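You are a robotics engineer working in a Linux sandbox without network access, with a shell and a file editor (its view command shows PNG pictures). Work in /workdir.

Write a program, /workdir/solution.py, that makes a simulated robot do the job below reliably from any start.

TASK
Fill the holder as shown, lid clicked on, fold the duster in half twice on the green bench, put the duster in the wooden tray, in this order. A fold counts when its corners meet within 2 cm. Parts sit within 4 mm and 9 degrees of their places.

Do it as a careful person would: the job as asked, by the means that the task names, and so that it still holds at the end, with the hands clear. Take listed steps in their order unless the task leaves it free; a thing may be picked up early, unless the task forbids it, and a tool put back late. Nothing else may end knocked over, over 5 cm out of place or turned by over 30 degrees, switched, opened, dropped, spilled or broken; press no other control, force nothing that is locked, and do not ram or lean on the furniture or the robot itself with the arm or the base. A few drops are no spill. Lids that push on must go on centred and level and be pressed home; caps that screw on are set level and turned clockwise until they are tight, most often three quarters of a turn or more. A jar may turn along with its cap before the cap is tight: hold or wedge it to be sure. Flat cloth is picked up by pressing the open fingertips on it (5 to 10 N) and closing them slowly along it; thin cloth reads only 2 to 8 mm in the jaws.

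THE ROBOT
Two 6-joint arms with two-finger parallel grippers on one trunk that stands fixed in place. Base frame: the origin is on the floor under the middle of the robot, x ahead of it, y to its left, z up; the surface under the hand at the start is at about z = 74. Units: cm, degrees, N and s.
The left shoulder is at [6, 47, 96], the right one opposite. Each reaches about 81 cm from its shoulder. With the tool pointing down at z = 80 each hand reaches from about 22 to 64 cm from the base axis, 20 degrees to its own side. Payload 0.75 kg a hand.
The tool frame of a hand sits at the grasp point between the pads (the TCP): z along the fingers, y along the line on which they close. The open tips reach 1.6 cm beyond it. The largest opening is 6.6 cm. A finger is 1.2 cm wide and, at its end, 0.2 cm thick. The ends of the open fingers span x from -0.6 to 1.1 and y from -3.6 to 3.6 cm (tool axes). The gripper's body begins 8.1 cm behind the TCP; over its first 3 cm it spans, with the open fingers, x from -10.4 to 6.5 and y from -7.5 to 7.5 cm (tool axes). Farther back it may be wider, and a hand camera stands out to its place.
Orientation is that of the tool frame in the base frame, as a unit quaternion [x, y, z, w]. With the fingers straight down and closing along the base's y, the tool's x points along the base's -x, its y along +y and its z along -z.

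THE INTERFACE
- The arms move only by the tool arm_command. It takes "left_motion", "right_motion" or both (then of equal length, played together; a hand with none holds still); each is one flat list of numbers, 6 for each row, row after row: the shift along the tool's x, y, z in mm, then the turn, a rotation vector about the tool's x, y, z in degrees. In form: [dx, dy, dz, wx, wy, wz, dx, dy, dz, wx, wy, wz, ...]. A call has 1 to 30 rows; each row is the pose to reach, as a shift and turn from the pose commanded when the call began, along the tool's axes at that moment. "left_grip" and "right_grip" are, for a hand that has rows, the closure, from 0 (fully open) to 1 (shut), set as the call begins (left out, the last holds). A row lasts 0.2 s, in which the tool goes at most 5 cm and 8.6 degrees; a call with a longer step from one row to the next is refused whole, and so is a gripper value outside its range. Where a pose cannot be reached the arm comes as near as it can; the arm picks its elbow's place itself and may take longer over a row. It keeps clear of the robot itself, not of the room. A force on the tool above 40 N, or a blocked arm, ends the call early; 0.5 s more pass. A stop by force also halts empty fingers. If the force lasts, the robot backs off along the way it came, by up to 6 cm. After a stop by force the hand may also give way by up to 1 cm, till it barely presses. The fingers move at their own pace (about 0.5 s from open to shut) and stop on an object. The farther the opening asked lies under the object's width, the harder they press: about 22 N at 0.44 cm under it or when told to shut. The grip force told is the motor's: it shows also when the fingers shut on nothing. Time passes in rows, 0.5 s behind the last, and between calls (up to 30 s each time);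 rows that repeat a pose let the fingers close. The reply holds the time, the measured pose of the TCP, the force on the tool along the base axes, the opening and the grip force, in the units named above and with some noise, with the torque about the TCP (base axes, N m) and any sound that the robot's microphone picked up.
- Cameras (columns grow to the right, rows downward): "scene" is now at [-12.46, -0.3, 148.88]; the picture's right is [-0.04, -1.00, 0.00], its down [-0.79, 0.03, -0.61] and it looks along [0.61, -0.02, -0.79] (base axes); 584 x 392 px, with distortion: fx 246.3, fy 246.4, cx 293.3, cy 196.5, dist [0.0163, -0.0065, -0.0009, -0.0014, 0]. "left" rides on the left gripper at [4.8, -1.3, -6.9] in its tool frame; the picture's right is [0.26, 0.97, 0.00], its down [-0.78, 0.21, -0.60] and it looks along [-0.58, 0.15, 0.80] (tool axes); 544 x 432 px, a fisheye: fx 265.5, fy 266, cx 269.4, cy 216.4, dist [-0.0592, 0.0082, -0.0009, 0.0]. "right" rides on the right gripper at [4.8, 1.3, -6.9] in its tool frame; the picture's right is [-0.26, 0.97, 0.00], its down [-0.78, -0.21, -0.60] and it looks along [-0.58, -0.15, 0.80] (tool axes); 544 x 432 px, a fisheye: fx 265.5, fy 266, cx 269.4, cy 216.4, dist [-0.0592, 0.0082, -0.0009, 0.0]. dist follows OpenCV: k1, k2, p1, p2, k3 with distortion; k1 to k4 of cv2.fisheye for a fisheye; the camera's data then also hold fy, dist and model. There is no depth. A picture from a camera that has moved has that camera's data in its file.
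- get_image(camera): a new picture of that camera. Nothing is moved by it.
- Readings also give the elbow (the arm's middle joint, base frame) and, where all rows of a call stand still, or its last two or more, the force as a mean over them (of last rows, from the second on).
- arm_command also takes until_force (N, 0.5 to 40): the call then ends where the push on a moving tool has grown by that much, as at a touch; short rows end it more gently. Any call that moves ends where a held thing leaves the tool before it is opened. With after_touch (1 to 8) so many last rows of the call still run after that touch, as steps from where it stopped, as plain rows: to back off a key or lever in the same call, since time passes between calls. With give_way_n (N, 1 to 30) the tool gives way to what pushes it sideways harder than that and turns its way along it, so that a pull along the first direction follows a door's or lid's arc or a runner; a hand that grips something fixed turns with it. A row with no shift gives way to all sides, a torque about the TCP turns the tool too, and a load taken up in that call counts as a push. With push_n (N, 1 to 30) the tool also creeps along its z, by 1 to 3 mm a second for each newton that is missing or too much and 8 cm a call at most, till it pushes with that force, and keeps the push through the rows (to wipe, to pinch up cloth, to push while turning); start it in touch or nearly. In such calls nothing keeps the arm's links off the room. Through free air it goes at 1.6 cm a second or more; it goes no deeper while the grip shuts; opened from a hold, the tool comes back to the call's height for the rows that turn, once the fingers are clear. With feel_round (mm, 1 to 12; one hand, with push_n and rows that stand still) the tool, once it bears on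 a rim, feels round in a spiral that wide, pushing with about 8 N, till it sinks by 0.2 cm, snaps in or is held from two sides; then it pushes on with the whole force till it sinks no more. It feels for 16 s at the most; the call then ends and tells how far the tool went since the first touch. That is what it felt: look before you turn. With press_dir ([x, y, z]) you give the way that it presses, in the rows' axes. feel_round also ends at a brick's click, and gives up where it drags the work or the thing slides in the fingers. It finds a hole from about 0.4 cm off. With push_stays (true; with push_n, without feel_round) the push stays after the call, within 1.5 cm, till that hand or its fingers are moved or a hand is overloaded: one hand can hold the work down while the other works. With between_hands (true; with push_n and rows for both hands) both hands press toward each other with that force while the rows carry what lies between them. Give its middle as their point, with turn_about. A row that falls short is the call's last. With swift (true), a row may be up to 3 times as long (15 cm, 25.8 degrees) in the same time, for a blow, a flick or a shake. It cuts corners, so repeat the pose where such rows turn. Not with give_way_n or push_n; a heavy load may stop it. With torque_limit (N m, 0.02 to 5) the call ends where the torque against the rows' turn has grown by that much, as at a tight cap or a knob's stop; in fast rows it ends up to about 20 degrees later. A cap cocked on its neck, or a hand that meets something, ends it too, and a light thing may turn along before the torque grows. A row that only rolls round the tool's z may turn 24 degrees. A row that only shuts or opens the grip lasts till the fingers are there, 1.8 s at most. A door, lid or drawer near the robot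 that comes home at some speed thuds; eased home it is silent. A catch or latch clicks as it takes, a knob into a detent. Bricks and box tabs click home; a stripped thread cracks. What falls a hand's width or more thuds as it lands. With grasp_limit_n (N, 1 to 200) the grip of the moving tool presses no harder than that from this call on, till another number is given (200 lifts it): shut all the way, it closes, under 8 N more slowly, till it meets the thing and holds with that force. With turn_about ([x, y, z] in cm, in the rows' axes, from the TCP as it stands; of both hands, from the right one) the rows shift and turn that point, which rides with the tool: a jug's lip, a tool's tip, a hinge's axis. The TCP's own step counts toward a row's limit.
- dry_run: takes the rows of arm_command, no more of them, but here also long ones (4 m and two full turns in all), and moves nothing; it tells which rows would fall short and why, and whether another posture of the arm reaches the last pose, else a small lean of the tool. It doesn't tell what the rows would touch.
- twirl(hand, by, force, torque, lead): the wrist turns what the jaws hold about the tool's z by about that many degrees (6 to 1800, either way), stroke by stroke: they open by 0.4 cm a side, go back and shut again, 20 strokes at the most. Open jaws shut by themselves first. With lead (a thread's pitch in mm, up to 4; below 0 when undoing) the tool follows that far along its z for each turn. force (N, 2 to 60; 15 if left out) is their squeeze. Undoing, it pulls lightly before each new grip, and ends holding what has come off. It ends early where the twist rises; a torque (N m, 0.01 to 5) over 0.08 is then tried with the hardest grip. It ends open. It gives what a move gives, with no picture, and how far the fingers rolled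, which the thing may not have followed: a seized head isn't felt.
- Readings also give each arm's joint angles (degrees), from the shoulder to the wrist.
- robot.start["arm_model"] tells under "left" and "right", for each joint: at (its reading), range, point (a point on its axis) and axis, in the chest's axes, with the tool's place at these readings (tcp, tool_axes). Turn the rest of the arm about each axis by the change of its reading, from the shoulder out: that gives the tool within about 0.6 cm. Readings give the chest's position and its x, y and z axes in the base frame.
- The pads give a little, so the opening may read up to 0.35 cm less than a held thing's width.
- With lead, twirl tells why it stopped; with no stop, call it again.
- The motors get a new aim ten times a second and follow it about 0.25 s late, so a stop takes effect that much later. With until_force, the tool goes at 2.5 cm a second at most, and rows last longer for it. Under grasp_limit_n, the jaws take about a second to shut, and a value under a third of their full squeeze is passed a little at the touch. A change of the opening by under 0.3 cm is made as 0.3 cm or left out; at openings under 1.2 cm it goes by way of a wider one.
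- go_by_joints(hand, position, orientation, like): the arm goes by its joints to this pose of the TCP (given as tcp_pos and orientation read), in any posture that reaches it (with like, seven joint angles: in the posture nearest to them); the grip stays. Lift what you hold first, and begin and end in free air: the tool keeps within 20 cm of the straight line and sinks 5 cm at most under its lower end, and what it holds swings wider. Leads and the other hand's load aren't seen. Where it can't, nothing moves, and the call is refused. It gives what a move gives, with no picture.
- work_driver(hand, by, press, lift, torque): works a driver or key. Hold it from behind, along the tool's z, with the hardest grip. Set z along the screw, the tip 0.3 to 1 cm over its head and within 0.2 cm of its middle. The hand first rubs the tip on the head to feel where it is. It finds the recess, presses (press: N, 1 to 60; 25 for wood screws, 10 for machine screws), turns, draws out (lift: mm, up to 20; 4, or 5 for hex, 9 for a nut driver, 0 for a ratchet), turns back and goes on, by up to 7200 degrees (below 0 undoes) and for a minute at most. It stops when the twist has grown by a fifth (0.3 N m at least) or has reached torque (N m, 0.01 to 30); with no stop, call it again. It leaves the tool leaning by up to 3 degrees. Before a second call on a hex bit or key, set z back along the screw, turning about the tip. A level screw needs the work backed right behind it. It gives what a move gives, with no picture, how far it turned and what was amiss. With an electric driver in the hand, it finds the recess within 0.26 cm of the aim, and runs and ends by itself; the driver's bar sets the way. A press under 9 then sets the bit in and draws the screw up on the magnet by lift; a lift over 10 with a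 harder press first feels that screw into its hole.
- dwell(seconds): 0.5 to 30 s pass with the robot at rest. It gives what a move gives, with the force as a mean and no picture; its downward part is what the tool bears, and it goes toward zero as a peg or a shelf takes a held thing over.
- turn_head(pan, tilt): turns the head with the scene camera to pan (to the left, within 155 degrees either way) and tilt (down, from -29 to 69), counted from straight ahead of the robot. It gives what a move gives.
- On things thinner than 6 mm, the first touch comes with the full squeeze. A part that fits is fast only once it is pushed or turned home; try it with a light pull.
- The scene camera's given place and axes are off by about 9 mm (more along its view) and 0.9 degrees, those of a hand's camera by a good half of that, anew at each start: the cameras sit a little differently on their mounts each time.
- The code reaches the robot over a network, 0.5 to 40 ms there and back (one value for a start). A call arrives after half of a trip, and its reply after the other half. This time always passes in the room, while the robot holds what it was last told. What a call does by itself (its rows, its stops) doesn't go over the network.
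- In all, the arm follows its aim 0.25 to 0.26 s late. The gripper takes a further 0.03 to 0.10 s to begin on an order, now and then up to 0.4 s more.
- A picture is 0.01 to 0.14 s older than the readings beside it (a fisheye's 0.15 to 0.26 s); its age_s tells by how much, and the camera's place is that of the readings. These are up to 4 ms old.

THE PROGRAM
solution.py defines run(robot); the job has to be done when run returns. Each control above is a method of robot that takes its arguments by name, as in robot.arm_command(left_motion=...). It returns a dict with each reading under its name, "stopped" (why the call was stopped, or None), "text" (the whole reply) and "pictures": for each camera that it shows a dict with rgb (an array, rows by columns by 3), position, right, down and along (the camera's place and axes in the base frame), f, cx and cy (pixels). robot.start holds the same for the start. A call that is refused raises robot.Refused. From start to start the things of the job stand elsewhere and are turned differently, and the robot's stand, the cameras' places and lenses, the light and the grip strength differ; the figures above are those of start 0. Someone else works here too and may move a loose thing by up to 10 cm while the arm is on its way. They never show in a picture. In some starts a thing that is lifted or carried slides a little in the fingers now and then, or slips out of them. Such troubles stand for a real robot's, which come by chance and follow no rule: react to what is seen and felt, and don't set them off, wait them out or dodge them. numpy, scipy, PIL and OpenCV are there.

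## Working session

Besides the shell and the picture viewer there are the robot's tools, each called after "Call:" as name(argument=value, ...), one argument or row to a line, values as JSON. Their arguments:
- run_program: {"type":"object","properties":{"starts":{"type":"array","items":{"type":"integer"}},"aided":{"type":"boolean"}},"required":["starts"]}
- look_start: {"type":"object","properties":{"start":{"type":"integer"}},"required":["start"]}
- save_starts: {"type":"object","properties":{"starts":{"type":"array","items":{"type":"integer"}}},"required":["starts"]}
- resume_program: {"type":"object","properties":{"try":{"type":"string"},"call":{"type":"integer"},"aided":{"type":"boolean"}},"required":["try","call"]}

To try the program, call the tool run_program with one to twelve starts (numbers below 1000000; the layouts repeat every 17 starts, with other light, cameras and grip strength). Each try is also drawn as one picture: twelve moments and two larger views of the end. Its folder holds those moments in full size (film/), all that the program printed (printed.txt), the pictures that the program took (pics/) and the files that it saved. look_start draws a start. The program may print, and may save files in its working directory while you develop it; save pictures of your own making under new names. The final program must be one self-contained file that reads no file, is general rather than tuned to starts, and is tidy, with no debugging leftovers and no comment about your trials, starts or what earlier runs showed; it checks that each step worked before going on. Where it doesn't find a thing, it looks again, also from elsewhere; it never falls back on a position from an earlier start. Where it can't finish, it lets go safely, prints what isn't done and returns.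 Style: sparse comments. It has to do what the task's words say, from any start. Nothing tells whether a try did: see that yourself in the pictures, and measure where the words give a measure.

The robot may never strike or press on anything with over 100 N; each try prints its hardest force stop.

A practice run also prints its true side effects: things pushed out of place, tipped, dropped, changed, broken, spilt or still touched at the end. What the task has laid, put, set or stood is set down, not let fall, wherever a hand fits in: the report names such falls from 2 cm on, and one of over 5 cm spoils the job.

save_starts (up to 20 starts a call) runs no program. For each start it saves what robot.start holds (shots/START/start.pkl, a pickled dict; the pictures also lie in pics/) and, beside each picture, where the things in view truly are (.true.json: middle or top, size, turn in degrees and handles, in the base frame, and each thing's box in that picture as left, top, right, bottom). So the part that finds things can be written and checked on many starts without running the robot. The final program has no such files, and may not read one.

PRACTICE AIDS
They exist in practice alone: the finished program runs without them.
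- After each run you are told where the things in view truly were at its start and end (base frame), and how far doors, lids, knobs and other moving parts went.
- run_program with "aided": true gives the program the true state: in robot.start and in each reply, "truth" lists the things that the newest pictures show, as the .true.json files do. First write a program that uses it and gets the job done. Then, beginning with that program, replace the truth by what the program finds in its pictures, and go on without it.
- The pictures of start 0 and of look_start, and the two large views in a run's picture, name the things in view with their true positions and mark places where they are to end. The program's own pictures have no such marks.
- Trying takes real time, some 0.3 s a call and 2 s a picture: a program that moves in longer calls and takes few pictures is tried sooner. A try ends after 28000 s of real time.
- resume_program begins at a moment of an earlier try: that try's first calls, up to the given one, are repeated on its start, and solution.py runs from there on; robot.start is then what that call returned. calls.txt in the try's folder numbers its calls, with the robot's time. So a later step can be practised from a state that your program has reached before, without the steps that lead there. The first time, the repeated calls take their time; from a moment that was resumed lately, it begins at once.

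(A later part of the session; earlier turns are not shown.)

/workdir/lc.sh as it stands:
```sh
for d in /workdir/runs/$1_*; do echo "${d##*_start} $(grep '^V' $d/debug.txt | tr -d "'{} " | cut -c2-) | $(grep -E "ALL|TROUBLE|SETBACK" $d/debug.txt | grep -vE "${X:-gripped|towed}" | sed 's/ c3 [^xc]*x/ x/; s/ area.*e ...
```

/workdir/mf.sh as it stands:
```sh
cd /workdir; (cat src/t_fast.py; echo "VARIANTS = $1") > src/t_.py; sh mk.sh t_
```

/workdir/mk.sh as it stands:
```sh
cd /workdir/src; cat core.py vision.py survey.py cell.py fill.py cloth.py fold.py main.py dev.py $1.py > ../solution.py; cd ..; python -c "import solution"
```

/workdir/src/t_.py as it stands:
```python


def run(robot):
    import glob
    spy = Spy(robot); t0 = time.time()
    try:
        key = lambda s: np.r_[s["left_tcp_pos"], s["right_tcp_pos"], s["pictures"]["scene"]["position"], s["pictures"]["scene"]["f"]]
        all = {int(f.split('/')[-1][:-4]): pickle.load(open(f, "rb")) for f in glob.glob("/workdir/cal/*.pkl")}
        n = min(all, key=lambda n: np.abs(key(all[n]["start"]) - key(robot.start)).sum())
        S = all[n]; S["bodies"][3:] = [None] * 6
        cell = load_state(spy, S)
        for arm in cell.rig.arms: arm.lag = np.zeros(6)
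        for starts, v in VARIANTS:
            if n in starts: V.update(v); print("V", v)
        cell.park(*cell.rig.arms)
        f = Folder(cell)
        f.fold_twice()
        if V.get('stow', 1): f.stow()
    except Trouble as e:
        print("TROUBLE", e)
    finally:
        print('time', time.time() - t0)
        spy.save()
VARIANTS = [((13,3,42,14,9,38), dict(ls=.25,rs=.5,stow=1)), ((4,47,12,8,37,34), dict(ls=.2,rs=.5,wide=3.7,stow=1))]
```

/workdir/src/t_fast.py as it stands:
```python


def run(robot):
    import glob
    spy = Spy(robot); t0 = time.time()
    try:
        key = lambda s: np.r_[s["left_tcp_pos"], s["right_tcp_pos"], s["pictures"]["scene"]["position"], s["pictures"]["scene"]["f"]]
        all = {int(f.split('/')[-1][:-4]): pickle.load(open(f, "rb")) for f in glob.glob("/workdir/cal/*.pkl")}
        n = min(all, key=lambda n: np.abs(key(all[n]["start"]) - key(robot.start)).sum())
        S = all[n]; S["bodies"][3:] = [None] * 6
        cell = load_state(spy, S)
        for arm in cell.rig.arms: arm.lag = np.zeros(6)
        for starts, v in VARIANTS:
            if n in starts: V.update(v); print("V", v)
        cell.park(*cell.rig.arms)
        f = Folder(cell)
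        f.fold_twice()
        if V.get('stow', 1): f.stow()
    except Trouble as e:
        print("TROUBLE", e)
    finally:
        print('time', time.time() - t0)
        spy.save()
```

```bash
cd /workdir && cat src/e21.py src/e25.py | cut -c1-170; grep -l borne runs/*/debug.txt; for f in $(grep -l borne runs/*/debug.txt); do echo $f; cut -c1-130 $f | head -12; done
```

```text
def scoop(f, arm, rim, inward, Rm, W=5.0, out=0.5, follow=1.0):
    rig = f.rig
    tool = fingertips(rim + (W / 2 - out) * inward, Rm)
    rig.grip(arm, W)
    rig.go(arm, tool.shifted(2.5 * UP)); f.bear(arm, tool, 7); G(f, 'borne', (arm.side,))
    q0, aim0 = arm.q, arm.aim
    for w in (4.0, 3.0, 2.0, 0):
        s = follow * (W - max(w, 0.6)) / 2
        q = arm.posture(arm.forward(q0 + arm.offsets).shifted(s * inward), q0)
        lead = arm.posture(arm.forward(q0 + arm.offsets).shifted(0.7 * follow * inward), q0) - q0
        aim = aim0 + q - q0 + lead
        rig.call('arm_command', **{arm.side + '_motion': arm.aiming([aim] * 3), arm.side + '_grip': 1 - w / OPEN}, grasp_limit_n=30); arm.lag = arm.aim - arm.q
        print(w, arm.width, 'inner tip', (arm.pose(FINGERTIP) - rim) @ inward + arm.width / 2, 'z', arm.pose(FINGERTIP)[2] - 74, arm.force)
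        G(f, 'closing', (arm.side,))
    rig.grip(arm, 0)

def exp(lab, L, R, rig):
    f = Folder(lab.cell); f.side = 34.3; cell = lab.cell
    C = f.survey()
    inward = unit(C[2:].mean(0) - C[:2].mean(0))
    Rm = downward(heading(inward) - 90, 0)
    rig.grip(L, 5.0); cell.travel(L, fingertips(C[:2].mean(0) + 2 * inward, Rm) @ LOOKOUT, floor=84)
    rim = Outline(cell.look(L), cell.clutter()).crossing(C[:2].mean(0) + 3 * inward, -inward, 2.0); print(rim)
    scoop(f, L, rim, inward, Rm)
    g = L.pose
    rig.go(L, g.shifted(4 * UP), step=1.5); G(f, 'up4', ('left',))
    rig.go(L, g.shifted(10 * UP), step=1.5); G(f, 'up10', ('left', 'scene'))
    rig.go(L, g.shifted(16 * UP), step=1.5); G(f, 'up16', ('left', 'scene'))

DEPTH, WIDE, YAW = 2.4, 6.6, 0

def squeeze(lab, f):
    cell, rig, arm = lab.cell, lab.rig, lab.R
    corners = f.survey()
    way = unit((-1, 1, 0)); yaw = heading(way) - 180 + YAW
    R = downward(yaw, 0)
    rig.grip(arm, WIDE)
    cell.travel(arm, fingertips(corners[0] - DEPTH * way, R) @ LOOKOUT, floor=82)
    o = Outline(cell.look(arm), cell.clutter())
    c = o.corner(corners[0], way)
    ends = f.sides(o, c - DEPTH * way, np.cross(UP, way))
    print('corner', corners[0], c, ends, np.linalg.norm(ends[1] - ends[0]))
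    tool = fingertips(ends.mean(0), R)
    rig.go(arm, tool.shifted(3 * UP))
    f.bear(arm, tool)
    G(f, 'borne', ('right',))
    rig.grip(arm, 0, grasp_limit_n=30)
    G(f, 'shut', ('right',))
    return tool, way

def exp(lab, L, R, rig):
    f = Folder(lab.cell); f.side = 34.3
    tool, way = squeeze(lab, f)
    rig.go(R, tool.shifted(2 * UP), step=1)
    G(f, 'up2', ('right',))
    rig.go(R, tool.shifted(10 * UP - 2 * way), step=1.5)
    G(f, 'up10', ('right', 'scene'))
    rig.go(R, tool.shifted(26 * UP - 8 * way), step=1.5)
    G(f, 'up26', ('right', 'scene'))
runs/026_start14/debug.txt
runs/027_start14/debug.txt
runs/028_start14/debug.txt
runs/030_start14/debug.txt
runs/032_start14/debug.txt
runs/036_start14/debug.txt
runs/046_start4/debug.txt
runs/047_start4/debug.txt
runs/050_start4/debug.txt
runs/053_start14/debug.txt
runs/056_start12/debug.txt
runs/026_start14/debug.txt
1 outline [[30.0, 14.0], [29.0, -19.5], [62.8, -21.0], [63.5, 12.5]] 1153.66
1 true [[29.7, 14.9], [29.4, -19.5], [63.5, -20.3], [63.8, 14.0]] 74.2 1.0 w 2.2 6.59
[ 0.  0. -1.] [ 0.  0. -1.] [46.69 10.8  74.  ] [ 45.91 -19.06  74.  ]
   bear [-0.05  0.09  0.15] tilt -0.2 F [-0.82  0.29  5.84] trim [0. 0.]
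   bear [-0.01 -0.07  0.15] tilt 0.05 F [0.33 0.12 8.71] trim [0. 0.]
15 borne [[29.7, 14.9], [29.4, -19.5], [63.5, -20.3], [63.7, 14.0]] 74.2 1.0 w 4.5 4.5
 shut [46.6  10.87 74.15] [-0.67  0.04  5.39] 0.21 tilt -0.37
 shut [ 45.89 -19.03  74.15] [0.57 1.   8.66] 0.23 tilt -0.2
18 pinched [[31.6, 14.2], [33.7, -20.1], [61.1, -20.3], [61.3, 14.1]] 76.0 0.87 w 0.21 0.23
20 up18 [[44.9, 14.1, 77.2], [43.5, -19.9, 79.2], [45.6, -20.1, 77.2], [46.2, 14.1, 77.1]] 93.5 0.12 w 0.21 0.23
21 laid [[45.4, 15.5], [42.2, -18.8], [46.3, -18.3], [46.1, 16.1, 74.2]] 76.7 0.5 w 0.21 0.23
27 outline [[31.8, 14.2], [28.5, -18.0], [45.5, -19.0], [46.2, 14.5]] 582.91
runs/027_start14/debug.txt
left corners [30.   14.38] [63.88 13.12] len 33.9 head [29.75 14.   64.   12.5 ] spot [46.83 10.88]
   bear [-0.05  0.1   0.16] tilt -0.34 F [-1.02  0.88  4.63] trim [0. 0.]
   bear [0.02 0.13 0.14] tilt 0.07 F [-0.12  0.4   4.44] trim [-0.17 -0.23]
right corners [ 29.38 -20.12] [ 63.38 -21.25] len 34.02 head [ 29.   -19.75  63.   -21.25] spot [ 46.43 -19.03]
   bear [-0.11 -0.06  0.16] tilt 0.19 F [-0.03  0.05  5.77] trim [0. 0.]
left borne [None, None] off 0.03 4.5
right borne [None, 14.99] off -0.11 4.5
22 pinched [None, 11.21] 0.21 [None, 14.11] 0.21 true take-up L 2.1 2.4 R 2.0 2.2
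26 up6 [12.21, 12.07] 0.21 [12.75, 12.4] 0.21 true take-up L 4.7 5.0 R 4.1 4.8
28 up18 [[46.5, 15.1, 76.9], [45.8, -19.2, 76.4], [46.0, -19.8, 76.5], [46.8, 14.5, 77.1]] 93.4 0.08 w 0.21 0.21
runs/028_start14/debug.txt
1 outline [[29.8, 14.0], [29.0, -19.8], [63.0, -21.2], [64.0, 12.5]] area 1183
    true [[29.7,14.9],[29.4,-19.5],[63.5,-20.3],[63.8,14.0]] top 74.2 w 2.2 6.59 pairs 34.1 all 48.8
landings [array([28., -4.]), array([28.,  4.]), array([28.,  6.]), array([26.5, -4. ])]
plan [0. 0. 0.] [28. -4. 74.] [array([ 0.,  0., -1.]), array([ 0.,  0., -1.])] [array([-0.,  1.,  0.]), array([-0., -1.,  0.])]
  left edge [29.88 14.25 63.75 13.  ] 33.9 rim [46.79 13.14]
  right edge [ 29.25 -20.    63.25 -21.38] 34.03 rim [ 46.22 -21.39]
   bear [-0.03  0.07  0.14] tilt -0.03 F [-0.73  0.95  7.29] trim [0. 0.]
   bear [-0.12 -0.11  0.18] tilt 0.28 F [0.21 0.16 5.82] trim [0. 0.]
   bear [ 0.   -0.1   0.16] tilt 0.04 F [-0.25 -0.45  6.77] trim [-0.12 -0.21]
15 borne [[29.6,14.9],[29.4,-19.5],[63.5,-20.3],[63.8,14.0]] top 74.2 w 4.5 4.5 pairs 34.2 all 48.9
18 pinched [[31.7,14.9],[31.6,-19.5],[61.3,-20.2],[61.4,14.1]] top 75.6 w 0.21 0.23 pairs 29.7 all 45.9
  halves left [-12.88  12.52] 0.21
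runs/030_start14/debug.txt
1 outline [[27.8, 13.8], [28.5, -20.8], [45.8, -20.5], [45.0, 13.2]] area 602
    true [[27.8,15.0,74.2],[28.0,-19.5,74.2],[28.5,-20.1],[28.4,14.2]] top 75.5 w 3.31 3.33 pairs 1.0 all 35.1
plan [27.75 13.75 74.  ] [28.12 -5.   74.  ] [array([ 0.  , -0.53, -0.85]), array([ 0.,  0., -1.])] [array([-0.  ,  0.85, -0.53]),
  left edge [ 27.88  14.    28.38 -20.5 ] 34.5 rim [27.23 -3.26]
  right edge [ 45.25 -21.88  45.12  14.25] 36.13 rim [44.63 -3.81]
   bear [ 0.19 -0.03  0.46] tilt -0.09 F [-1.49  0.86  9.82] trim [0. 0.]
   bear [0.02 0.17 0.26] tilt 0.19 F [ 0.65  0.67 11.66] trim [0. 0.]
   bear [-0.07  0.08  0.29] tilt 0.19 F [-0.21  0.28  8.39] trim [-0.1   0.12]
15 borne [[28.0,14.9,74.2],[28.1,-19.5,74.2],[28.6,-20.1],[28.6,14.1]] top 75.6 w 4.48 4.54 pairs 1.0 all 35.0
18 pinched [[27.8,12.8],[27.3,-16.6],[28.7,-19.0],[29.1,13.3]] top 77.0 w 0.17 0.47 pairs 2.8 all 32.3
the duster's corners are not to be seen
  halves right [-16.19  15.18] 0.17
runs/032_start14/debug.txt
0 0 first bad x 24 
0 10 first bad x 26 
0 18 first bad x 27 
0 25 first bad x 28 left hand would fall short: row 7, 8, 9, 10, 11, 12, 13, 14, 15 (row 7: the arm would meet the robot's body; s
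0 32 first bad x 29 
0 38 first bad x 31 
180 -10 first bad x 32 
180 -25 first bad x 34 
-45 25 first bad x 28 left hand would fall short: row 7, 8, 9, 10, 11, 12, 13, 14, 15 (row 7: the arm would meet the robot's body;
-90 10 first bad x 26 
1 outline [[27.8, 13.8], [28.0, -20.5], [45.5, -20.8], [45.0, 13.2]] area 615
    true [[27.8,15.0,74.2],[28.0,-19.5,74.2],[28.5,-20.1],[28.4,14.2]] top 75.5 w 3.31 3.33 pairs 1.0 all 35.1
runs/036_start14/debug.txt
1 outline [[29.2, 2.2], [30.8, -14.2], [45.5, -13.8], [45.8, 2.8]] area 293
    true [[29.2,3.1],[29.5,2.0,74.4],[29.6,3.4,74.3],[29.7,3.2,74.2]] top 77.3 w 3.31 3.29 pairs 1.2 all 1.4
[46.34 -5.48 74.  ]
   bear [ 0.05 -0.2   0.14] tilt -0.01 F [-1.47 -2.2   7.71] trim [0. 0.]
12 borne [[29.2,3.1],[29.4,2.1,74.4],[29.5,3.4,74.3],[29.7,3.2,74.2]] top 77.5 w 6.59 5.0 pairs 1.1 all 1.3
4.3 4.31 -0.09 [-0.5 -0.6  9.2]
3.6 3.63 -0.23 [ 0.9 -0.1  9. ]
2.9 2.91 -0.39 [4.2 2.3 8.9]
2.2 2.05 -0.59 [4.2 3.5 8.7]
   #17 'stopped in row 2 (right hand): the held thing left the tool 
1.5 1.58 -0.87 [-1.3 -1.   2. ]
0 1.04 -0.73 [2.2 2.1 2.7]
runs/046_start4/debug.txt
1 outline [[29.8, 12.8], [29.2, -21.5], [46.8, -22.5], [47.2, 11.5]] area 606 ext 17.5 34.1
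    true [[29.4,12.7,74.2],[29.2,-21.7,74.2],[29.5,-22.2],[30.0,12.0]] top 75.4 w 3.32 3.35 pairs 0.9 all 34.9
-1 [29.5 -8.  74. ] [(-4, 18), (-4, 0)]
  left ends [ 30.34 -22.54  32.6   12.63] 35.25 spot [29.8 -5.2]
  right ends [ 41.61  12.    39.43 -21.96] 34.03 spot [43.73 -5.29]
   bear 0 [ 0.06 -0.07  0.6 ] tilt -0.14 F [-0.68 -0.86  9.88]
   bear 0 [ 0.07 -0.08  0.28] tilt 0.01 F [-2.18 -2.62  9.54]
18 borne x [29.6 29.3 29.6 30.2] y [ 12.7 -21.7 -22.2  12. ] z [0.2 0.2 0.1 0.1] top 1.4 w 4.51 4.51 take -0.0 -0.0 all 34.9
21 pinched x [29.6 28.9 29.  29.8] y [ 11.1 -19.8 -20.3  10.2] z [0.2 0.2 0.1 0.1] top 2.8 w 0.7 0.22 take 3.5 3.7 all 31.4
24 up x [28.9 28.7 29.  29.8] y [ 10.2 -19.5 -20.4  10.1] z [0.1 0.2 0.1 0.1] top 3.7 w 0.19 0.19 take 4.7 3.7 all 30.6
27 open x [28.9 28.7 29.  29.8] y [ 10.1 -19.5 -20.4  10. ] z [0.1 0.2 0.1 0.1] top 3.6 w 4.97 0.19 take 4.8 3.8 all 30.5
30 clear x [28.9 28.7 29.  29.8] y [ 10.1 -19.5 -20.4  10. ] z [0.1 0.2 0.1 0.1] top 3.6 w 4.97 0.19 take 4.8 3.8 all 30.5
runs/047_start4/debug.txt
1 outline [[29.8, 12.8], [29.2, -21.5], [46.8, -22.5], [47.2, 11.5]] area 606 ext 17.5 34.1
    true [[29.4,12.7,74.2],[29.2,-21.7,74.2],[29.5,-22.2],[30.0,12.0]] top 75.4 w 3.32 3.35 pairs 0.9 all 34.9
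-1 [29.5 -8.  74. ] [(-4, 18), (-4, 0)]
  left ends [ 30.35 -22.4   32.54  11.7 ] 34.16 spot [29.72 -5.59]
  right ends [ 41.61  12.    39.43 -21.99] 34.06 spot [43.75 -5.3 ]
   bear 2 [-0.17  0.03  0.73] tilt -0.1 F [-0.84  0.31  5.13]
   bear 0 [ 0.07 -0.05  0.28] tilt -0.1 F [-1.1  -1.72  8.9 ]
20 borne x [29.6 29.2 29.5 30.1] y [ 12.8 -21.5 -22.   12. ] z [0.2 0.2 0.1 0.1] top 1.4 w 4.48 4.51 take 0.1 0.2 all 34.8
23 pinched x [29.7 31.3 31.5 29.9] y [ 11.5 -21.6 -22.4  10.5] z [0.1 0.2 0.1 0.1] top 2.0 w 0.0 0.78 take 1.3 1.3 all 33.9
26 up x [30.4 31.9 32.1 30.5] y [ 11.2 -22.  -22.8  10.3] z [0.1 0.2 0.1 0.1] top 4.5 w 0.0 0.19 take 1.2 1.1 all 34.0
28 open x [30.4 32.  32.2 30.5] y [ 11.2 -21.9 -22.8  10.3] z [0.1 0.2 0.1 0.1] top 4.5 w 6.02 0.19 take 1.3 1.1 all 34.0
30 clear x [30.4 32.  32.2 30.5] y [ 11.2 -21.9 -22.8  10.3] z [0.1 0.2 0.1 0.1] top 4.5 w 6.02 0.19 take 1.3 1.1 all 34.0
runs/050_start4/debug.txt
1 outline [[29.8, 12.8], [29.2, -21.5], [46.8, -22.5], [47.2, 11.5]] area 606 ext 17.5 34.1
    true [[29.4,12.7,74.2],[29.2,-21.7,74.2],[29.5,-22.2],[30.0,12.0]] top 75.4 w 3.32 3.35 pairs 0.9 all 34.9
[28.75 -4.33 74.  ]
   bear 0 [-0.02  0.07  0.4 ] tilt -0.07 F [-1.26  1.82  6.56]
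11 borne x [29.4 29.2 29.5 30. ] y [ 12.7 -21.7 -22.2  12. ] z [0.2 0.2 0.1 0.1] top 1.4 w 5.02 3.35 take -0.0 -0.0 all 34.9
4.0 3.97 inner tip 4.49 z 0.42 [-2.93  4.77  9.83]
13 closing x [29.2 28.9 29.2 29.9] y [ 12.6 -21.6 -22.1  11.9] z [0.2 0.2 0.1 0.1] top 1.4 w 3.97 3.35 take 0.2 0.2 all 34.7
3.0 2.83 inner tip 4.37 z 0.4 [-3.41  5.16  8.78]
15 closing x [29.2 28.9 29.2 29.8] y [ 12.5 -21.6 -22.1  11.9] z [0.2 0.2 0.1 0.1] top 1.4 w 2.83 3.35 take 0.3 0.2 all 34.6
2.0 1.81 inner tip 4.32 z 0.39 [-3.51  4.2   9.46]
17 closing x [28.9 27.9 29.2 29.7] y [ 11.9 -19.8 -22.1  11.4] z [0.1 0.1 0.1 0.1] top 1.7 w 1.81 3.35 take 2.7 0.7 all 34.0
0 0.19 inner tip 4.09 z 0.39 [-3.83  4.79  9.18]
runs/053_start14/debug.txt
1 outline [[29.5, 13.5], [29.8, -20.8], [47.8, -21.0], [47.2, 12.8]] area 621 ext 17.9 34.0
    true [[29.6,14.7],[29.7,-19.7,74.2],[30.4,-20.3],[30.4,13.9]] top 75.6 w 3.31 3.31 pairs 1.1 all 35.0
-1 [29.62 -5.   74.  ] [(-2, 18), (-2, 0)]
  left ends [ 31.15 -20.72  32.12  13.98] 34.71 spot [30.67 -3.7 ]
  right ends [ 41.48  13.12  40.53 -20.78] 33.92 spot [43.51 -4.  ]
   bear 0 [ 0.13 -0.01  0.12] tilt 0.15 F [0.83 1.61 5.31]
stroked [1.22 0.23 0.  ] [0.7 1.1 3.3]
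12 stroked x [30.3 30.9 31.6 31.1] y [ 14.6 -19.3 -19.9  13.8] z [0.1 0.1 0.1 0.1] top 1.6 w 4.5 4.5 take 0.5 0.5 all 34.5
   bear 0 [ 0.13 -0.06  0.15] tilt -0.07 F [-0.58 -0.24  7.7 ]
   bear 0 [0.01 0.02 0.11] tilt 0.06 F [-1.26 -1.39  6.77]
20 borne x [30.3 30.9 31.6 31.1] y [ 14.6 -19.3 -19.9  13.8] z [0.1 0.1 0.1 0.1] top 1.6 w 4.5 4.5 take 0.5 0.5 all 34.5
22 pinched x [30.8 33.2 33.8 30.9] y [ 13.3 -19.7 -20.6  12.2] z [0.1 0.2 0.1 0.1] top 2.3 w 0.0 0.72 take 1.3 1.3 all 34.0
runs/056_start12/debug.txt
1 outline [[27.2, 2.0], [27.8, -14.0], [46.2, -14.0], [45.2, 2.8]] area 327 ext 18.3 16.4
    true [[29.6,3.0],[27.6,2.4,74.2],[27.5,3.0],[28.9,1.8]] top 78.4 w 3.29 3.27 pairs 1.4 all 2.1
corner [27.25  2.   74.  ] [27.62  2.38 74.  ] [[31.73  3.08 74.  ]
 [26.95 -1.7  74.  ]] 6.76
   bear 1 [-0.03 -0.15  0.41] tilt -0.19 F [-0.55  0.21  8.19]
11 borne x [29.5 27.5 27.4 28.8] y [2.7 2.3 2.9 1.7] z [0.  0.2 0.1 0.1] top 4.4 w 3.29 6.59 take 32.4 32.4 all 2.1
13 shut x [28.3 28.  26.9 28.6] y [1.6 1.8 2.  1.3] z [0.  2.3 0.7 0. ] top 4.6 w 3.29 0.43 take 32.1 32.2 all 2.4
15 up2 x [28.4 28.1 27.  28.8] y [1.7 1.9 2.3 1.4] z [1.2 3.9 2.  1.2] top 4.6 w 3.29 0.43 take 31.7 32.0 all 2.8
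18 up10 x [29.8 29.4 28.3 30.1] y [ 0.3  0.4  0.8 -0.1] z [ 9.4 12.  10.2  9.3] top 12.7 w 3.29 0.41 take 31.8 32.0 all 2.8
21 up26 x [34.1 33.7 32.8 34.4] y [-3.9 -3.9 -3.4 -4.2] z [26.  28.3 26.9 25.8] top 28.9 w 3.29 0.41 take 32.1 32.1 all 2.6
```

```bash
cd /workdir && sh mf.sh "[((13,3,42,14), dict(ls=.15,rs=.3,wide=5.5,stow=0)), ((4,47,8,37), dict(ls=.15,rs=.3,wide=6.5,stow=0))]"
```

```text
(no output)
```

Call:
run_program(
  starts=[13,14,4,8,3,47,42,37],
  aided=true,
)

```text
start 13: the program ran to its end; ended at 143 s after 66 calls; force stops 0; side effects: none; picture: runs/101_start13/film.png
truly, at the start (base frame, cm): polish tin middle [45.0, 33.1, 76.1], turned -153.0 degrees; lemon oil bottle middle [44.9, 61.3, 78.7], turned 135.0 degrees; round wax brush middle [48.6, 40.9, 79.6], turned -35.0 degrees; pale filler stick middle [49.1, 54.9, 77.1], turned -142.0 degrees; dark filler stick middle [36.3, 27.8, 77.1], turned -67.0 degrees; red lid middle [33.7, 49.2, 74.6], turned 39.0 degrees; duster middle [43.5, 4.9, 74.0], its own corners [[26.9, 23.7, 74.1], [25.1, -10.6, 74.1], [59.2, -13.1, 74.1], [61.0, 21.2, 74.1]], 100% lying open; green bench top [65.0, 7.0, 74.0], turned -90.0 degrees; wooden tray top [48.6, -33.5, 74.5], turned -78.0 degrees; wooden tray middle [48.6, -33.5, 75.5], turned -78.0 degrees
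truly, at the end (base frame, cm): polish tin middle [45.0, 33.1, 76.1], turned -153.0 degrees; lemon oil bottle middle [44.9, 61.3, 78.7], turned 135.0 degrees; round wax brush middle [48.6, 40.9, 79.6], turned -35.0 degrees; pale filler stick middle [49.1, 54.9, 77.1], turned -142.0 degrees; dark filler stick middle [36.3, 27.8, 77.1], turned -67.0 degrees; red lid middle [33.7, 49.2, 74.6], turned 39.0 degrees; duster middle [36.0, -8.2, 74.9], its own corners [[28.1, 0.7, 74.1], [28.4, -0.3, 74.3], [27.3, -1.3, 74.2], [27.4, -1.4, 74.1]], 26% lying open; green bench top [65.0, 7.0, 74.0], turned -90.0 degrees; wooden tray top [48.6, -33.5, 74.5], turned -78.0 degrees; wooden tray middle [48.6, -33.5, 75.5], turned -78.0 degrees

start 14: the program ran to its end; ended at 163 s after 72 calls; force stops 0; side effects: none; picture: runs/101_start14/film.png
truly, at the start (base frame, cm): polish tin middle [42.9, 17.9, 76.1], turned -173.0 degrees; lemon oil bottle middle [39.8, 43.7, 78.7], turned 147.0 degrees; round wax brush middle [44.9, 34.7, 79.6], turned -68.0 degrees; pale filler stick middle [45.1, 24.0, 77.1], turned -115.0 degrees; dark filler stick middle [28.2, 32.2, 77.1], turned -125.0 degrees; red lid middle [37.4, 34.0, 74.6], turned -174.0 degrees; duster middle [47.0, -3.1, 74.0], its own corners [[29.7, 14.9, 74.1], [29.4, -19.5, 74.1], [63.5, -20.3, 74.1], [63.8, 14.0, 74.1]], 100% lying open; green bench top [65.0, -3.0, 74.0], turned -90.0 degrees; wooden tray top [44.2, -36.3, 74.5], turned -78.0 degrees
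truly, at the end (base frame, cm): polish tin middle [42.9, 17.9, 76.1], turned -173.0 degrees; lemon oil bottle middle [39.8, 43.7, 78.7], turned 147.0 degrees; round wax brush middle [44.9, 34.7, 79.6], turned -68.0 degrees; pale filler stick middle [45.1, 24.0, 77.1], turned -115.0 degrees; dark filler stick middle [28.2, 32.2, 77.1], turned -125.0 degrees; red lid middle [37.4, 34.0, 74.6], turned -174.0 degrees; duster middle [37.0, -11.1, 74.6], its own corners [[29.8, -2.0, 74.1], [29.6, -2.6, 74.4], [28.8, -3.1, 74.3], [28.9, -3.4, 74.2]], 28% lying open; green bench top [65.0, -3.0, 74.0], turned -90.0 degrees; wooden tray top [44.2, -36.3, 74.5], turned -78.0 degrees; wooden tray middle [44.2, -36.3, 75.5], turned -78.0 degrees

start 4: the program ran to its end; ended at 140 s after 64 calls; force stops 0; side effects: none; picture: runs/101_start4/film.png
truly, at the start (base frame, cm): polish tin middle [45.1, 20.2, 76.1], turned 174.0 degrees; lemon oil bottle middle [28.2, 36.7, 78.7], turned 114.0 degrees; round wax brush middle [55.0, 48.4, 79.6], turned 48.0 degrees; pale filler stick middle [42.3, 38.7, 77.1], turned -110.0 degrees; dark filler stick middle [47.3, 27.7, 77.1], turned 65.0 degrees; red lid middle [36.2, 23.6, 74.6], turned 104.0 degrees; duster middle [43.7, -6.0, 74.0], its own corners [[26.7, 12.4, 74.1], [25.7, -22.0, 74.1], [59.9, -23.5, 74.1], [60.7, 10.7, 74.1]], 100% lying open; green bench top [65.0, -3.0, 74.0], turned -90.0 degrees; wooden tray top [55.1, -39.1, 74.5], turned -94.0 degrees
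truly, at the end (base frame, cm): polish tin middle [45.1, 20.2, 76.1], turned 174.0 degrees; lemon oil bottle middle [28.2, 36.7, 78.7], turned 114.0 degrees; round wax brush middle [55.0, 48.4, 79.6], turned 48.0 degrees; pale filler stick middle [42.3, 38.7, 77.1], turned -110.0 degrees; dark filler stick middle [47.3, 27.7, 77.1], turned 65.0 degrees; red lid middle [36.2, 23.6, 74.6], turned 104.0 degrees; duster middle [36.6, -8.1, 74.9], its own corners [[28.7, -0.9, 74.1], [28.6, -0.2, 74.2], [29.6, 1.7, 74.1], [30.2, 0.9, 74.1]], 26% lying open; green bench top [65.0, -3.0, 74.0], turned -90.0 degrees; wooden tray top [55.1, -39.1, 74.5], turned -94.0 degrees; wooden tray middle [55.1, -39.1, 75.5], turned -94.0 degrees

start 8: the program ran to its end; ended at 139 s after 65 calls; force stops 0; side effects: none; picture: runs/101_start8/film.png
truly, at the start (base frame, cm): polish tin middle [40.7, 20.7, 76.1], turned -104.0 degrees; lemon oil bottle middle [41.3, 39.5, 78.7], turned -97.0 degrees; round wax brush middle [49.6, 29.5, 79.6], turned 103.0 degrees; pale filler stick middle [37.8, 32.3, 77.1], turned 117.0 degrees; dark filler stick middle [56.9, 46.0, 77.1], turned -82.0 degrees; red lid middle [29.5, 40.2, 74.6], turned 76.0 degrees; duster middle [47.6, -4.9, 74.0], its own corners [[30.5, 13.4, 74.1], [29.7, -20.9, 74.1], [63.8, -22.4, 74.1], [64.6, 11.8, 74.1]], 100% lying open; green bench top [65.0, -3.0, 74.0], turned -90.0 degrees; wooden tray top [55.9, -43.3, 74.5], turned -63.0 degrees
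truly, at the end (base frame, cm): polish tin middle [40.7, 20.7, 76.1], turned -104.0 degrees; lemon oil bottle middle [41.3, 39.5, 78.7], turned -97.0 degrees; round wax brush middle [49.6, 29.5, 79.6], turned 103.0 degrees; pale filler stick middle [37.8, 32.3, 77.1], turned 117.0 degrees; dark filler stick middle [56.9, 46.0, 77.1], turned -82.0 degrees; red lid middle [29.5, 40.2, 74.6], turned 76.0 degrees; duster middle [36.2, -6.4, 74.8], its own corners [[28.5, 2.1, 74.1], [27.7, 1.2, 74.2], [26.2, 0.1, 74.1], [29.7, 2.5, 74.2]], 28% lying open; green bench top [65.0, -3.0, 74.0], turned -90.0 degrees; wooden tray top [55.9, -43.3, 74.5], turned -63.0 degrees; wooden tray middle [55.9, -43.3, 75.5], turned -63.0 degrees

start 3: the program ran to its end; ended at 138 s after 65 calls; force stops 0; side effects: none; picture: runs/101_start3/film.png
truly, at the start (base frame, cm): polish tin middle [36.4, 29.0, 76.1], turned -5.0 degrees; lemon oil bottle middle [26.7, 48.6, 78.7], turned 24.0 degrees; round wax brush middle [24.7, 40.5, 79.6], turned -137.0 degrees; pale filler stick middle [30.2, 33.5, 77.1], turned -83.0 degrees; dark filler stick middle [39.6, 57.8, 77.1], turned -53.0 degrees; red lid middle [27.3, 26.4, 74.6], turned 106.0 degrees; duster middle [39.9, 1.3, 74.0], its own corners [[20.8, 17.4, 74.1], [24.1, -16.8, 74.1], [58.1, -14.1, 74.1], [54.8, 20.0, 74.1]], 100% lying open; green bench top [60.0, 2.0, 74.0], turned -90.0 degrees; wooden tray middle [47.4, -35.8, 75.5], turned -75.0 degrees
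truly, at the end (base frame, cm): polish tin middle [36.4, 29.0, 76.1], turned -5.0 degrees; lemon oil bottle middle [26.7, 48.6, 78.7], turned 24.0 degrees; round wax brush middle [24.7, 40.5, 79.6], turned -137.0 degrees; pale filler stick middle [30.2, 33.5, 77.1], turned -83.0 degrees; dark filler stick middle [39.6, 57.8, 77.1], turned -53.0 degrees; red lid middle [27.3, 26.4, 74.6], turned 106.0 degrees; duster middle [35.7, -8.9, 74.6], its own corners [[28.5, 0.0, 74.1], [27.8, -0.9, 74.4], [27.0, -1.3, 74.3], [27.5, -1.5, 74.2]], 26% lying open; green bench top [60.0, 2.0, 74.0], turned -90.0 degrees; wooden tray top [47.4, -35.8, 74.5], turned -75.0 degrees; wooden tray middle [47.4, -35.8, 75.5], turned -75.0 degrees

start 47: the program ran to its end; ended at 139 s after 65 calls; force stops 0; side effects: none; picture: runs/101_start47/film.png
truly, at the start (base frame, cm): polish tin middle [45.0, 33.1, 76.1], turned -153.0 degrees; lemon oil bottle middle [44.9, 61.2, 78.7], turned 135.0 degrees; round wax brush middle [48.6, 40.9, 79.6], turned -35.0 degrees; pale filler stick middle [49.1, 54.9, 77.1], turned -142.0 degrees; dark filler stick middle [36.3, 27.8, 77.1], turned -67.0 degrees; red lid middle [33.7, 49.2, 74.6], turned 39.0 degrees; duster middle [43.5, 4.9, 74.0], its own corners [[26.9, 23.7, 74.1], [25.1, -10.6, 74.1], [59.2, -13.1, 74.1], [61.0, 21.2, 74.1]], 100% lying open; green bench top [65.0, 7.0, 74.0], turned -90.0 degrees; wooden tray top [48.5, -33.5, 74.5], turned -78.0 degrees; wooden tray middle [48.5, -33.5, 75.5], turned -78.0 degrees
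truly, at the end (base frame, cm): polish tin middle [45.0, 33.1, 76.1], turned -153.0 degrees; lemon oil bottle middle [44.9, 61.2, 78.7], turned 135.0 degrees; round wax brush middle [48.6, 40.9, 79.6], turned -35.0 degrees; pale filler stick middle [49.1, 54.9, 77.1], turned -142.0 degrees; dark filler stick middle [36.3, 27.8, 77.1], turned -67.0 degrees; red lid middle [33.7, 49.2, 74.6], turned 39.0 degrees; duster middle [36.2, -8.5, 74.4], its own corners [[28.3, 0.7, 74.1], [27.5, -1.7, 74.4], [27.8, -1.1, 74.3], [28.5, 0.1, 74.2]], 27% lying open; green bench top [65.0, 7.0, 74.0], turned -90.0 degrees; wooden tray top [48.5, -33.5, 74.5], turned -78.0 degrees; wooden tray middle [48.5, -33.5, 75.5], turned -78.0 degrees

start 42: the program ran to its end; ended at 139 s after 65 calls; force stops 0; side effects: none; picture: runs/101_start42/film.png
truly, at the start (base frame, cm): polish tin middle [40.7, 20.7, 76.1], turned -104.0 degrees; lemon oil bottle middle [41.3, 39.5, 78.7], turned -97.0 degrees; round wax brush middle [49.6, 29.5, 79.6], turned 103.0 degrees; pale filler stick middle [37.8, 32.3, 77.1], turned 117.0 degrees; dark filler stick middle [56.9, 46.0, 77.1], turned -82.0 degrees; red lid middle [29.5, 40.2, 74.6], turned 76.0 degrees; duster middle [47.6, -4.9, 74.0], its own corners [[30.5, 13.4, 74.1], [29.7, -20.9, 74.1], [63.8, -22.4, 74.1], [64.6, 11.9, 74.1]], 100% lying open; green bench top [65.0, -3.0, 74.0], turned -90.0 degrees; wooden tray top [55.9, -43.3, 74.5], turned -63.0 degrees
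truly, at the end (base frame, cm): polish tin middle [40.7, 20.7, 76.1], turned -104.0 degrees; lemon oil bottle middle [41.3, 39.5, 78.7], turned -97.0 degrees; round wax brush middle [49.6, 29.5, 79.6], turned 103.0 degrees; pale filler stick middle [37.8, 32.3, 77.1], turned 117.0 degrees; dark filler stick middle [56.9, 46.0, 77.1], turned -82.0 degrees; red lid middle [29.5, 40.2, 74.6], turned 76.0 degrees; duster middle [37.1, -6.5, 74.5], its own corners [[28.9, 2.2, 74.1], [28.9, 0.8, 74.4], [28.5, 0.9, 74.2], [28.7, 1.2, 74.2]], 27% lying open; green bench top [65.0, -3.0, 74.0], turned -90.0 degrees; wooden tray top [55.9, -43.3, 74.5], turned -63.0 degrees; wooden tray middle [55.9, -43.3, 75.5], turned -63.0 degrees

start 37: the program ran to its end; ended at 140 s after 63 calls; force stops 0; side effects: none; picture: runs/101_start37/film.png
truly, at the start (base frame, cm): polish tin middle [36.4, 29.0, 76.1], turned -5.0 degrees; lemon oil bottle middle [26.7, 48.6, 78.7], turned 24.0 degrees; round wax brush middle [24.7, 40.5, 79.6], turned -137.0 degrees; pale filler stick middle [30.2, 33.5, 77.1], turned -83.0 degrees; dark filler stick middle [39.6, 57.8, 77.1], turned -53.0 degrees; red lid middle [27.3, 26.4, 74.6], turned 106.0 degrees; duster middle [39.9, 1.3, 74.0], its own corners [[20.8, 17.4, 74.1], [24.0, -16.8, 74.1], [58.1, -14.2, 74.1], [54.8, 20.0, 74.1]], 100% lying open; green bench top [60.0, 2.0, 74.0], turned -90.0 degrees; wooden tray top [47.4, -35.8, 74.5], turned -75.0 degrees
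truly, at the end (base frame, cm): polish tin middle [36.4, 29.0, 76.1], turned -5.0 degrees; lemon oil bottle middle [26.7, 48.6, 78.7], turned 24.0 degrees; round wax brush middle [24.7, 40.5, 79.6], turned -137.0 degrees; pale filler stick middle [30.2, 33.5, 77.1], turned -83.0 degrees; dark filler stick middle [39.6, 57.8, 77.1], turned -53.0 degrees; red lid middle [27.3, 26.4, 74.6], turned 106.0 degrees; duster middle [35.2, -5.8, 74.4], its own corners [[27.5, 2.8, 74.1], [27.2, 2.6, 74.4], [26.4, 2.0, 74.3], [26.9, 1.6, 74.2]], 27% lying open; green bench top [60.0, 2.0, 74.0], turned -90.0 degrees; wooden tray top [47.4, -35.8, 74.5], turned -75.0 degrees; wooden tray middle [47.4, -35.8, 75.5], turned -75.0 degrees
```

```bash
cd /workdir && sh lc.sh 101 | sed 's/,stow:.//' | sort -k2
```

```text
42 ls:0.15,rs:0.3,wide:5.5 | H x 0.1 -2.0 -2.0 y 0.6 -1.2 -1.0 z 0.2 0.5 0.1 ALL 2.8 w 0.18|x 0.2 0.2 -0.2 y 1.0 -0.4 -0.3 ALL 1.4|
13 ls:0.15,rs:0.3,wide:5.5 | H x 0.1 -2.2 -0.5 y 0.8 0 -1.4 z 0.5 1.3 0 ALL 2.6 w 0.2|x 0.7 1.0 -0.1 y 2.1 1.1 0.1 ALL 2.2|
14 ls:0.15,rs:0.3,wide:5.5 | H x 0.1 -2.4 -1.6 y 0.7 -0.4 -1.1 z 0.6 1.1 0 ALL 2.8 w 0.17|x 0.9 0.7 -0.1 y 1.4 0.8 0.3 ALL 1.7|
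3 ls:0.15,rs:0.3,wide:5.5 | H x 0.2 -2.0 -2.0 y 0.7 -1.0 -1.0 z 0.3 0.7 -0.1 ALL 2.8 w 0.16|x 1.0 0.3 -0.5 y 1.5 0.6 0.2 ALL 2.0|
47 ls:0.15,rs:0.3,wide:6.5 | H x 0.1 -1.5 -0.8 y 0.1 -2.3 -1.6 z -0.3 -0.6 -0.7 ALL 2.9 w 0.16|x -0.2 -1.0 -0.7 y 0.6 -1.8 -1.2 ALL 2.5|
37 ls:0.15,rs:0.3,wide:6.5 | H x 0.5 -1.9 -1.9 y 0.4 -0.4 -0.6 z 0 0.6 0 ALL 2.6 w 0.16|x 0.6 0.3 -0.5 y 1.2 1.0 0.4 ALL 1.4|
4 ls:0.15,rs:0.3,wide:6.5 | H x 0.7 -2.1 -0.9 y -1.5 -2.5 -0.3 z -1.4 -1.0 -0.2 ALL 3.4 w 0.19|x -1.5 -1.6 -0.6 y -1.8 -1.1 0.8 ALL 2.8|
8 ls:0.15,rs:0.3,wide:6.5 | H x 0.9 -0.9 -1.1 y -0.6 -2.8 -4.0 z -1.3 -1.4 -3.2 ALL 5.2 w 0.17|x -1.2 -2.0 -3.5 y -0.4 -1.3 -2.4 ALL 4.2|
```

```bash
cd /workdir; ls; wc -l src/*.py; cat mk.sh mf.sh ma.sh lc.sh lg.sh
```

```text
anchor.py
ba.py
cal
camlib.py
colstat.py
crops.py
dbg.sh
errfit.py
fric.py
grip.py
kin.py
last.sh
lb.sh
lc.sh
lg.sh
lib.py
ma.sh
mb.sh
mf.sh
mk.sh
mont.py
mv.sh
mx.sh
pics
pk.py
prof.py
runs
s2.sh
shots
show.py
solution.py
src
start0
states
states_old
sum.sh
t1.py
t10.py
t11.py
t12.py
t13.py
t14.py
t15.py
t16.py
t17.py
t18.py
t19.py
t2.py
t20.py
t21.py
t22.py
t23.py
t24.py
t25.py
t26.py
t27.py
t28.py
t29.py
t3.py
t30.py
t31.py
t32.py
t33.py
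t34.py
t35.py
t36.py
t37.py
t38.py
t39.py
t4.py
t40.py
t41.py
t42.py
t43.py
t44.py
t45.py
t46.py
t47.py
t48.py
t5.py
t50.py
t51.py
t52.py
t53.py
t54.py
t55.py
t6.py
t7.py
t8.py
t9.py
tab.py
tri.py
   225 src/cell.py
    90 src/cloth.py
    53 src/cloth_old.py
   298 src/core.py
    92 src/dev.py
    25 src/e1.py
    16 src/e10.py
    33 src/e11.py
    29 src/e12.py
    51 src/e13.py
    55 src/e14.py
    21 src/e14_.py
    68 src/e15.py
    34 src/e15_.py
    75 src/e16.py
    13 src/e16_.py
     5 src/e17.py
    43 src/e18.py
    45 src/e19.py
    23 src/e2.py
    16 src/e20.py
    29 src/e21.py
    16 src/e22.py
     5 src/e23.py
     5 src/e24.py
    31 src/e25.py
    24 src/e26.py
     4 src/e27.py
     3 src/e28.py
    13 src/e29.py
    24 src/e3.py
    14 src/e30.py
    24 src/e4.py
    43 src/e5.py
    39 src/e6.py
     9 src/e7.py
     7 src/e8.py
    16 src/e9.py
   288 src/fill.py
   411 src/fold.py
   314 src/fold_049.py
   319 src/fold_067.py
   408 src/fold_083.py
   422 src/fold_092.py
   223 src/fold_old.py
   238 src/g.py
    17 src/main.py
   101 src/survey.py
    24 src/t_.py
    20 src/t_all.py
    50 src/t_b1.py
    42 src/t_b2.py
    78 src/t_c.py
    21 src/t_cal.py
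    40 src/t_cloth1.py
    23 src/t_fast.py
    16 src/t_fill.py
    17 src/t_fold.py
    17 src/t_hand.py
    24 src/t_model.py
    22 src/t_mot.py
    62 src/tow_t.py
     7 src/v1.py
     7 src/v2.py
     5 src/v3.py
   524 src/vision.py
    12 src/x.py
     4 src/x1.py
    23 src/x2.py
    28 src/x3.py
    33 src/x4.py
     3 src/x5.py
     3 src/x6.py
    22 src/x7.py
    23 src/x_.py
  5507 total
cd /workdir/src; cat core.py vision.py survey.py cell.py fill.py cloth.py fold.py main.py dev.py $1.py > ../solution.py; cd ..; python -c "import solution"
cd /workdir; (cat src/t_fast.py; echo "VARIANTS = $1") > src/t_.py; sh mk.sh t_
cd /workdir; (cat src/$1.py; echo "ARGS = $3") > src/x_.py; sh mx.sh x_ $2
for d in /workdir/runs/$1_*; do echo "${d##*_start} $(grep '^V' $d/debug.txt | tr -d "'{} " | cut -c2-) | $(grep -E "ALL|TROUBLE|SETBACK" $d/debug.txt | grep -vE "${X:-gripped|towed}" | sed 's/ c3 [^xc]*x/ x/; s/ area.*ext [0-9.]* [0-9.]*//; s/ w [0-9.]* / w /; s/^[0-9]* //; s/outline //; s/hanging/H/' | cut -c1-80 | tr '\n' '|')"; done
for d in $(ls -d /workdir/runs/* | tail -$1); do echo "== ${d##*/}"; grep -vE "${X:-bear|rim|^inside [2-9][0-9]|^  *$}" $d/debug.txt | sed 's/ c3 [^xc]*x/ x/; s/area [0-9]* ext//; s/ w [0-9.]* / w /' | cut -c1-${W:-120}; done
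```

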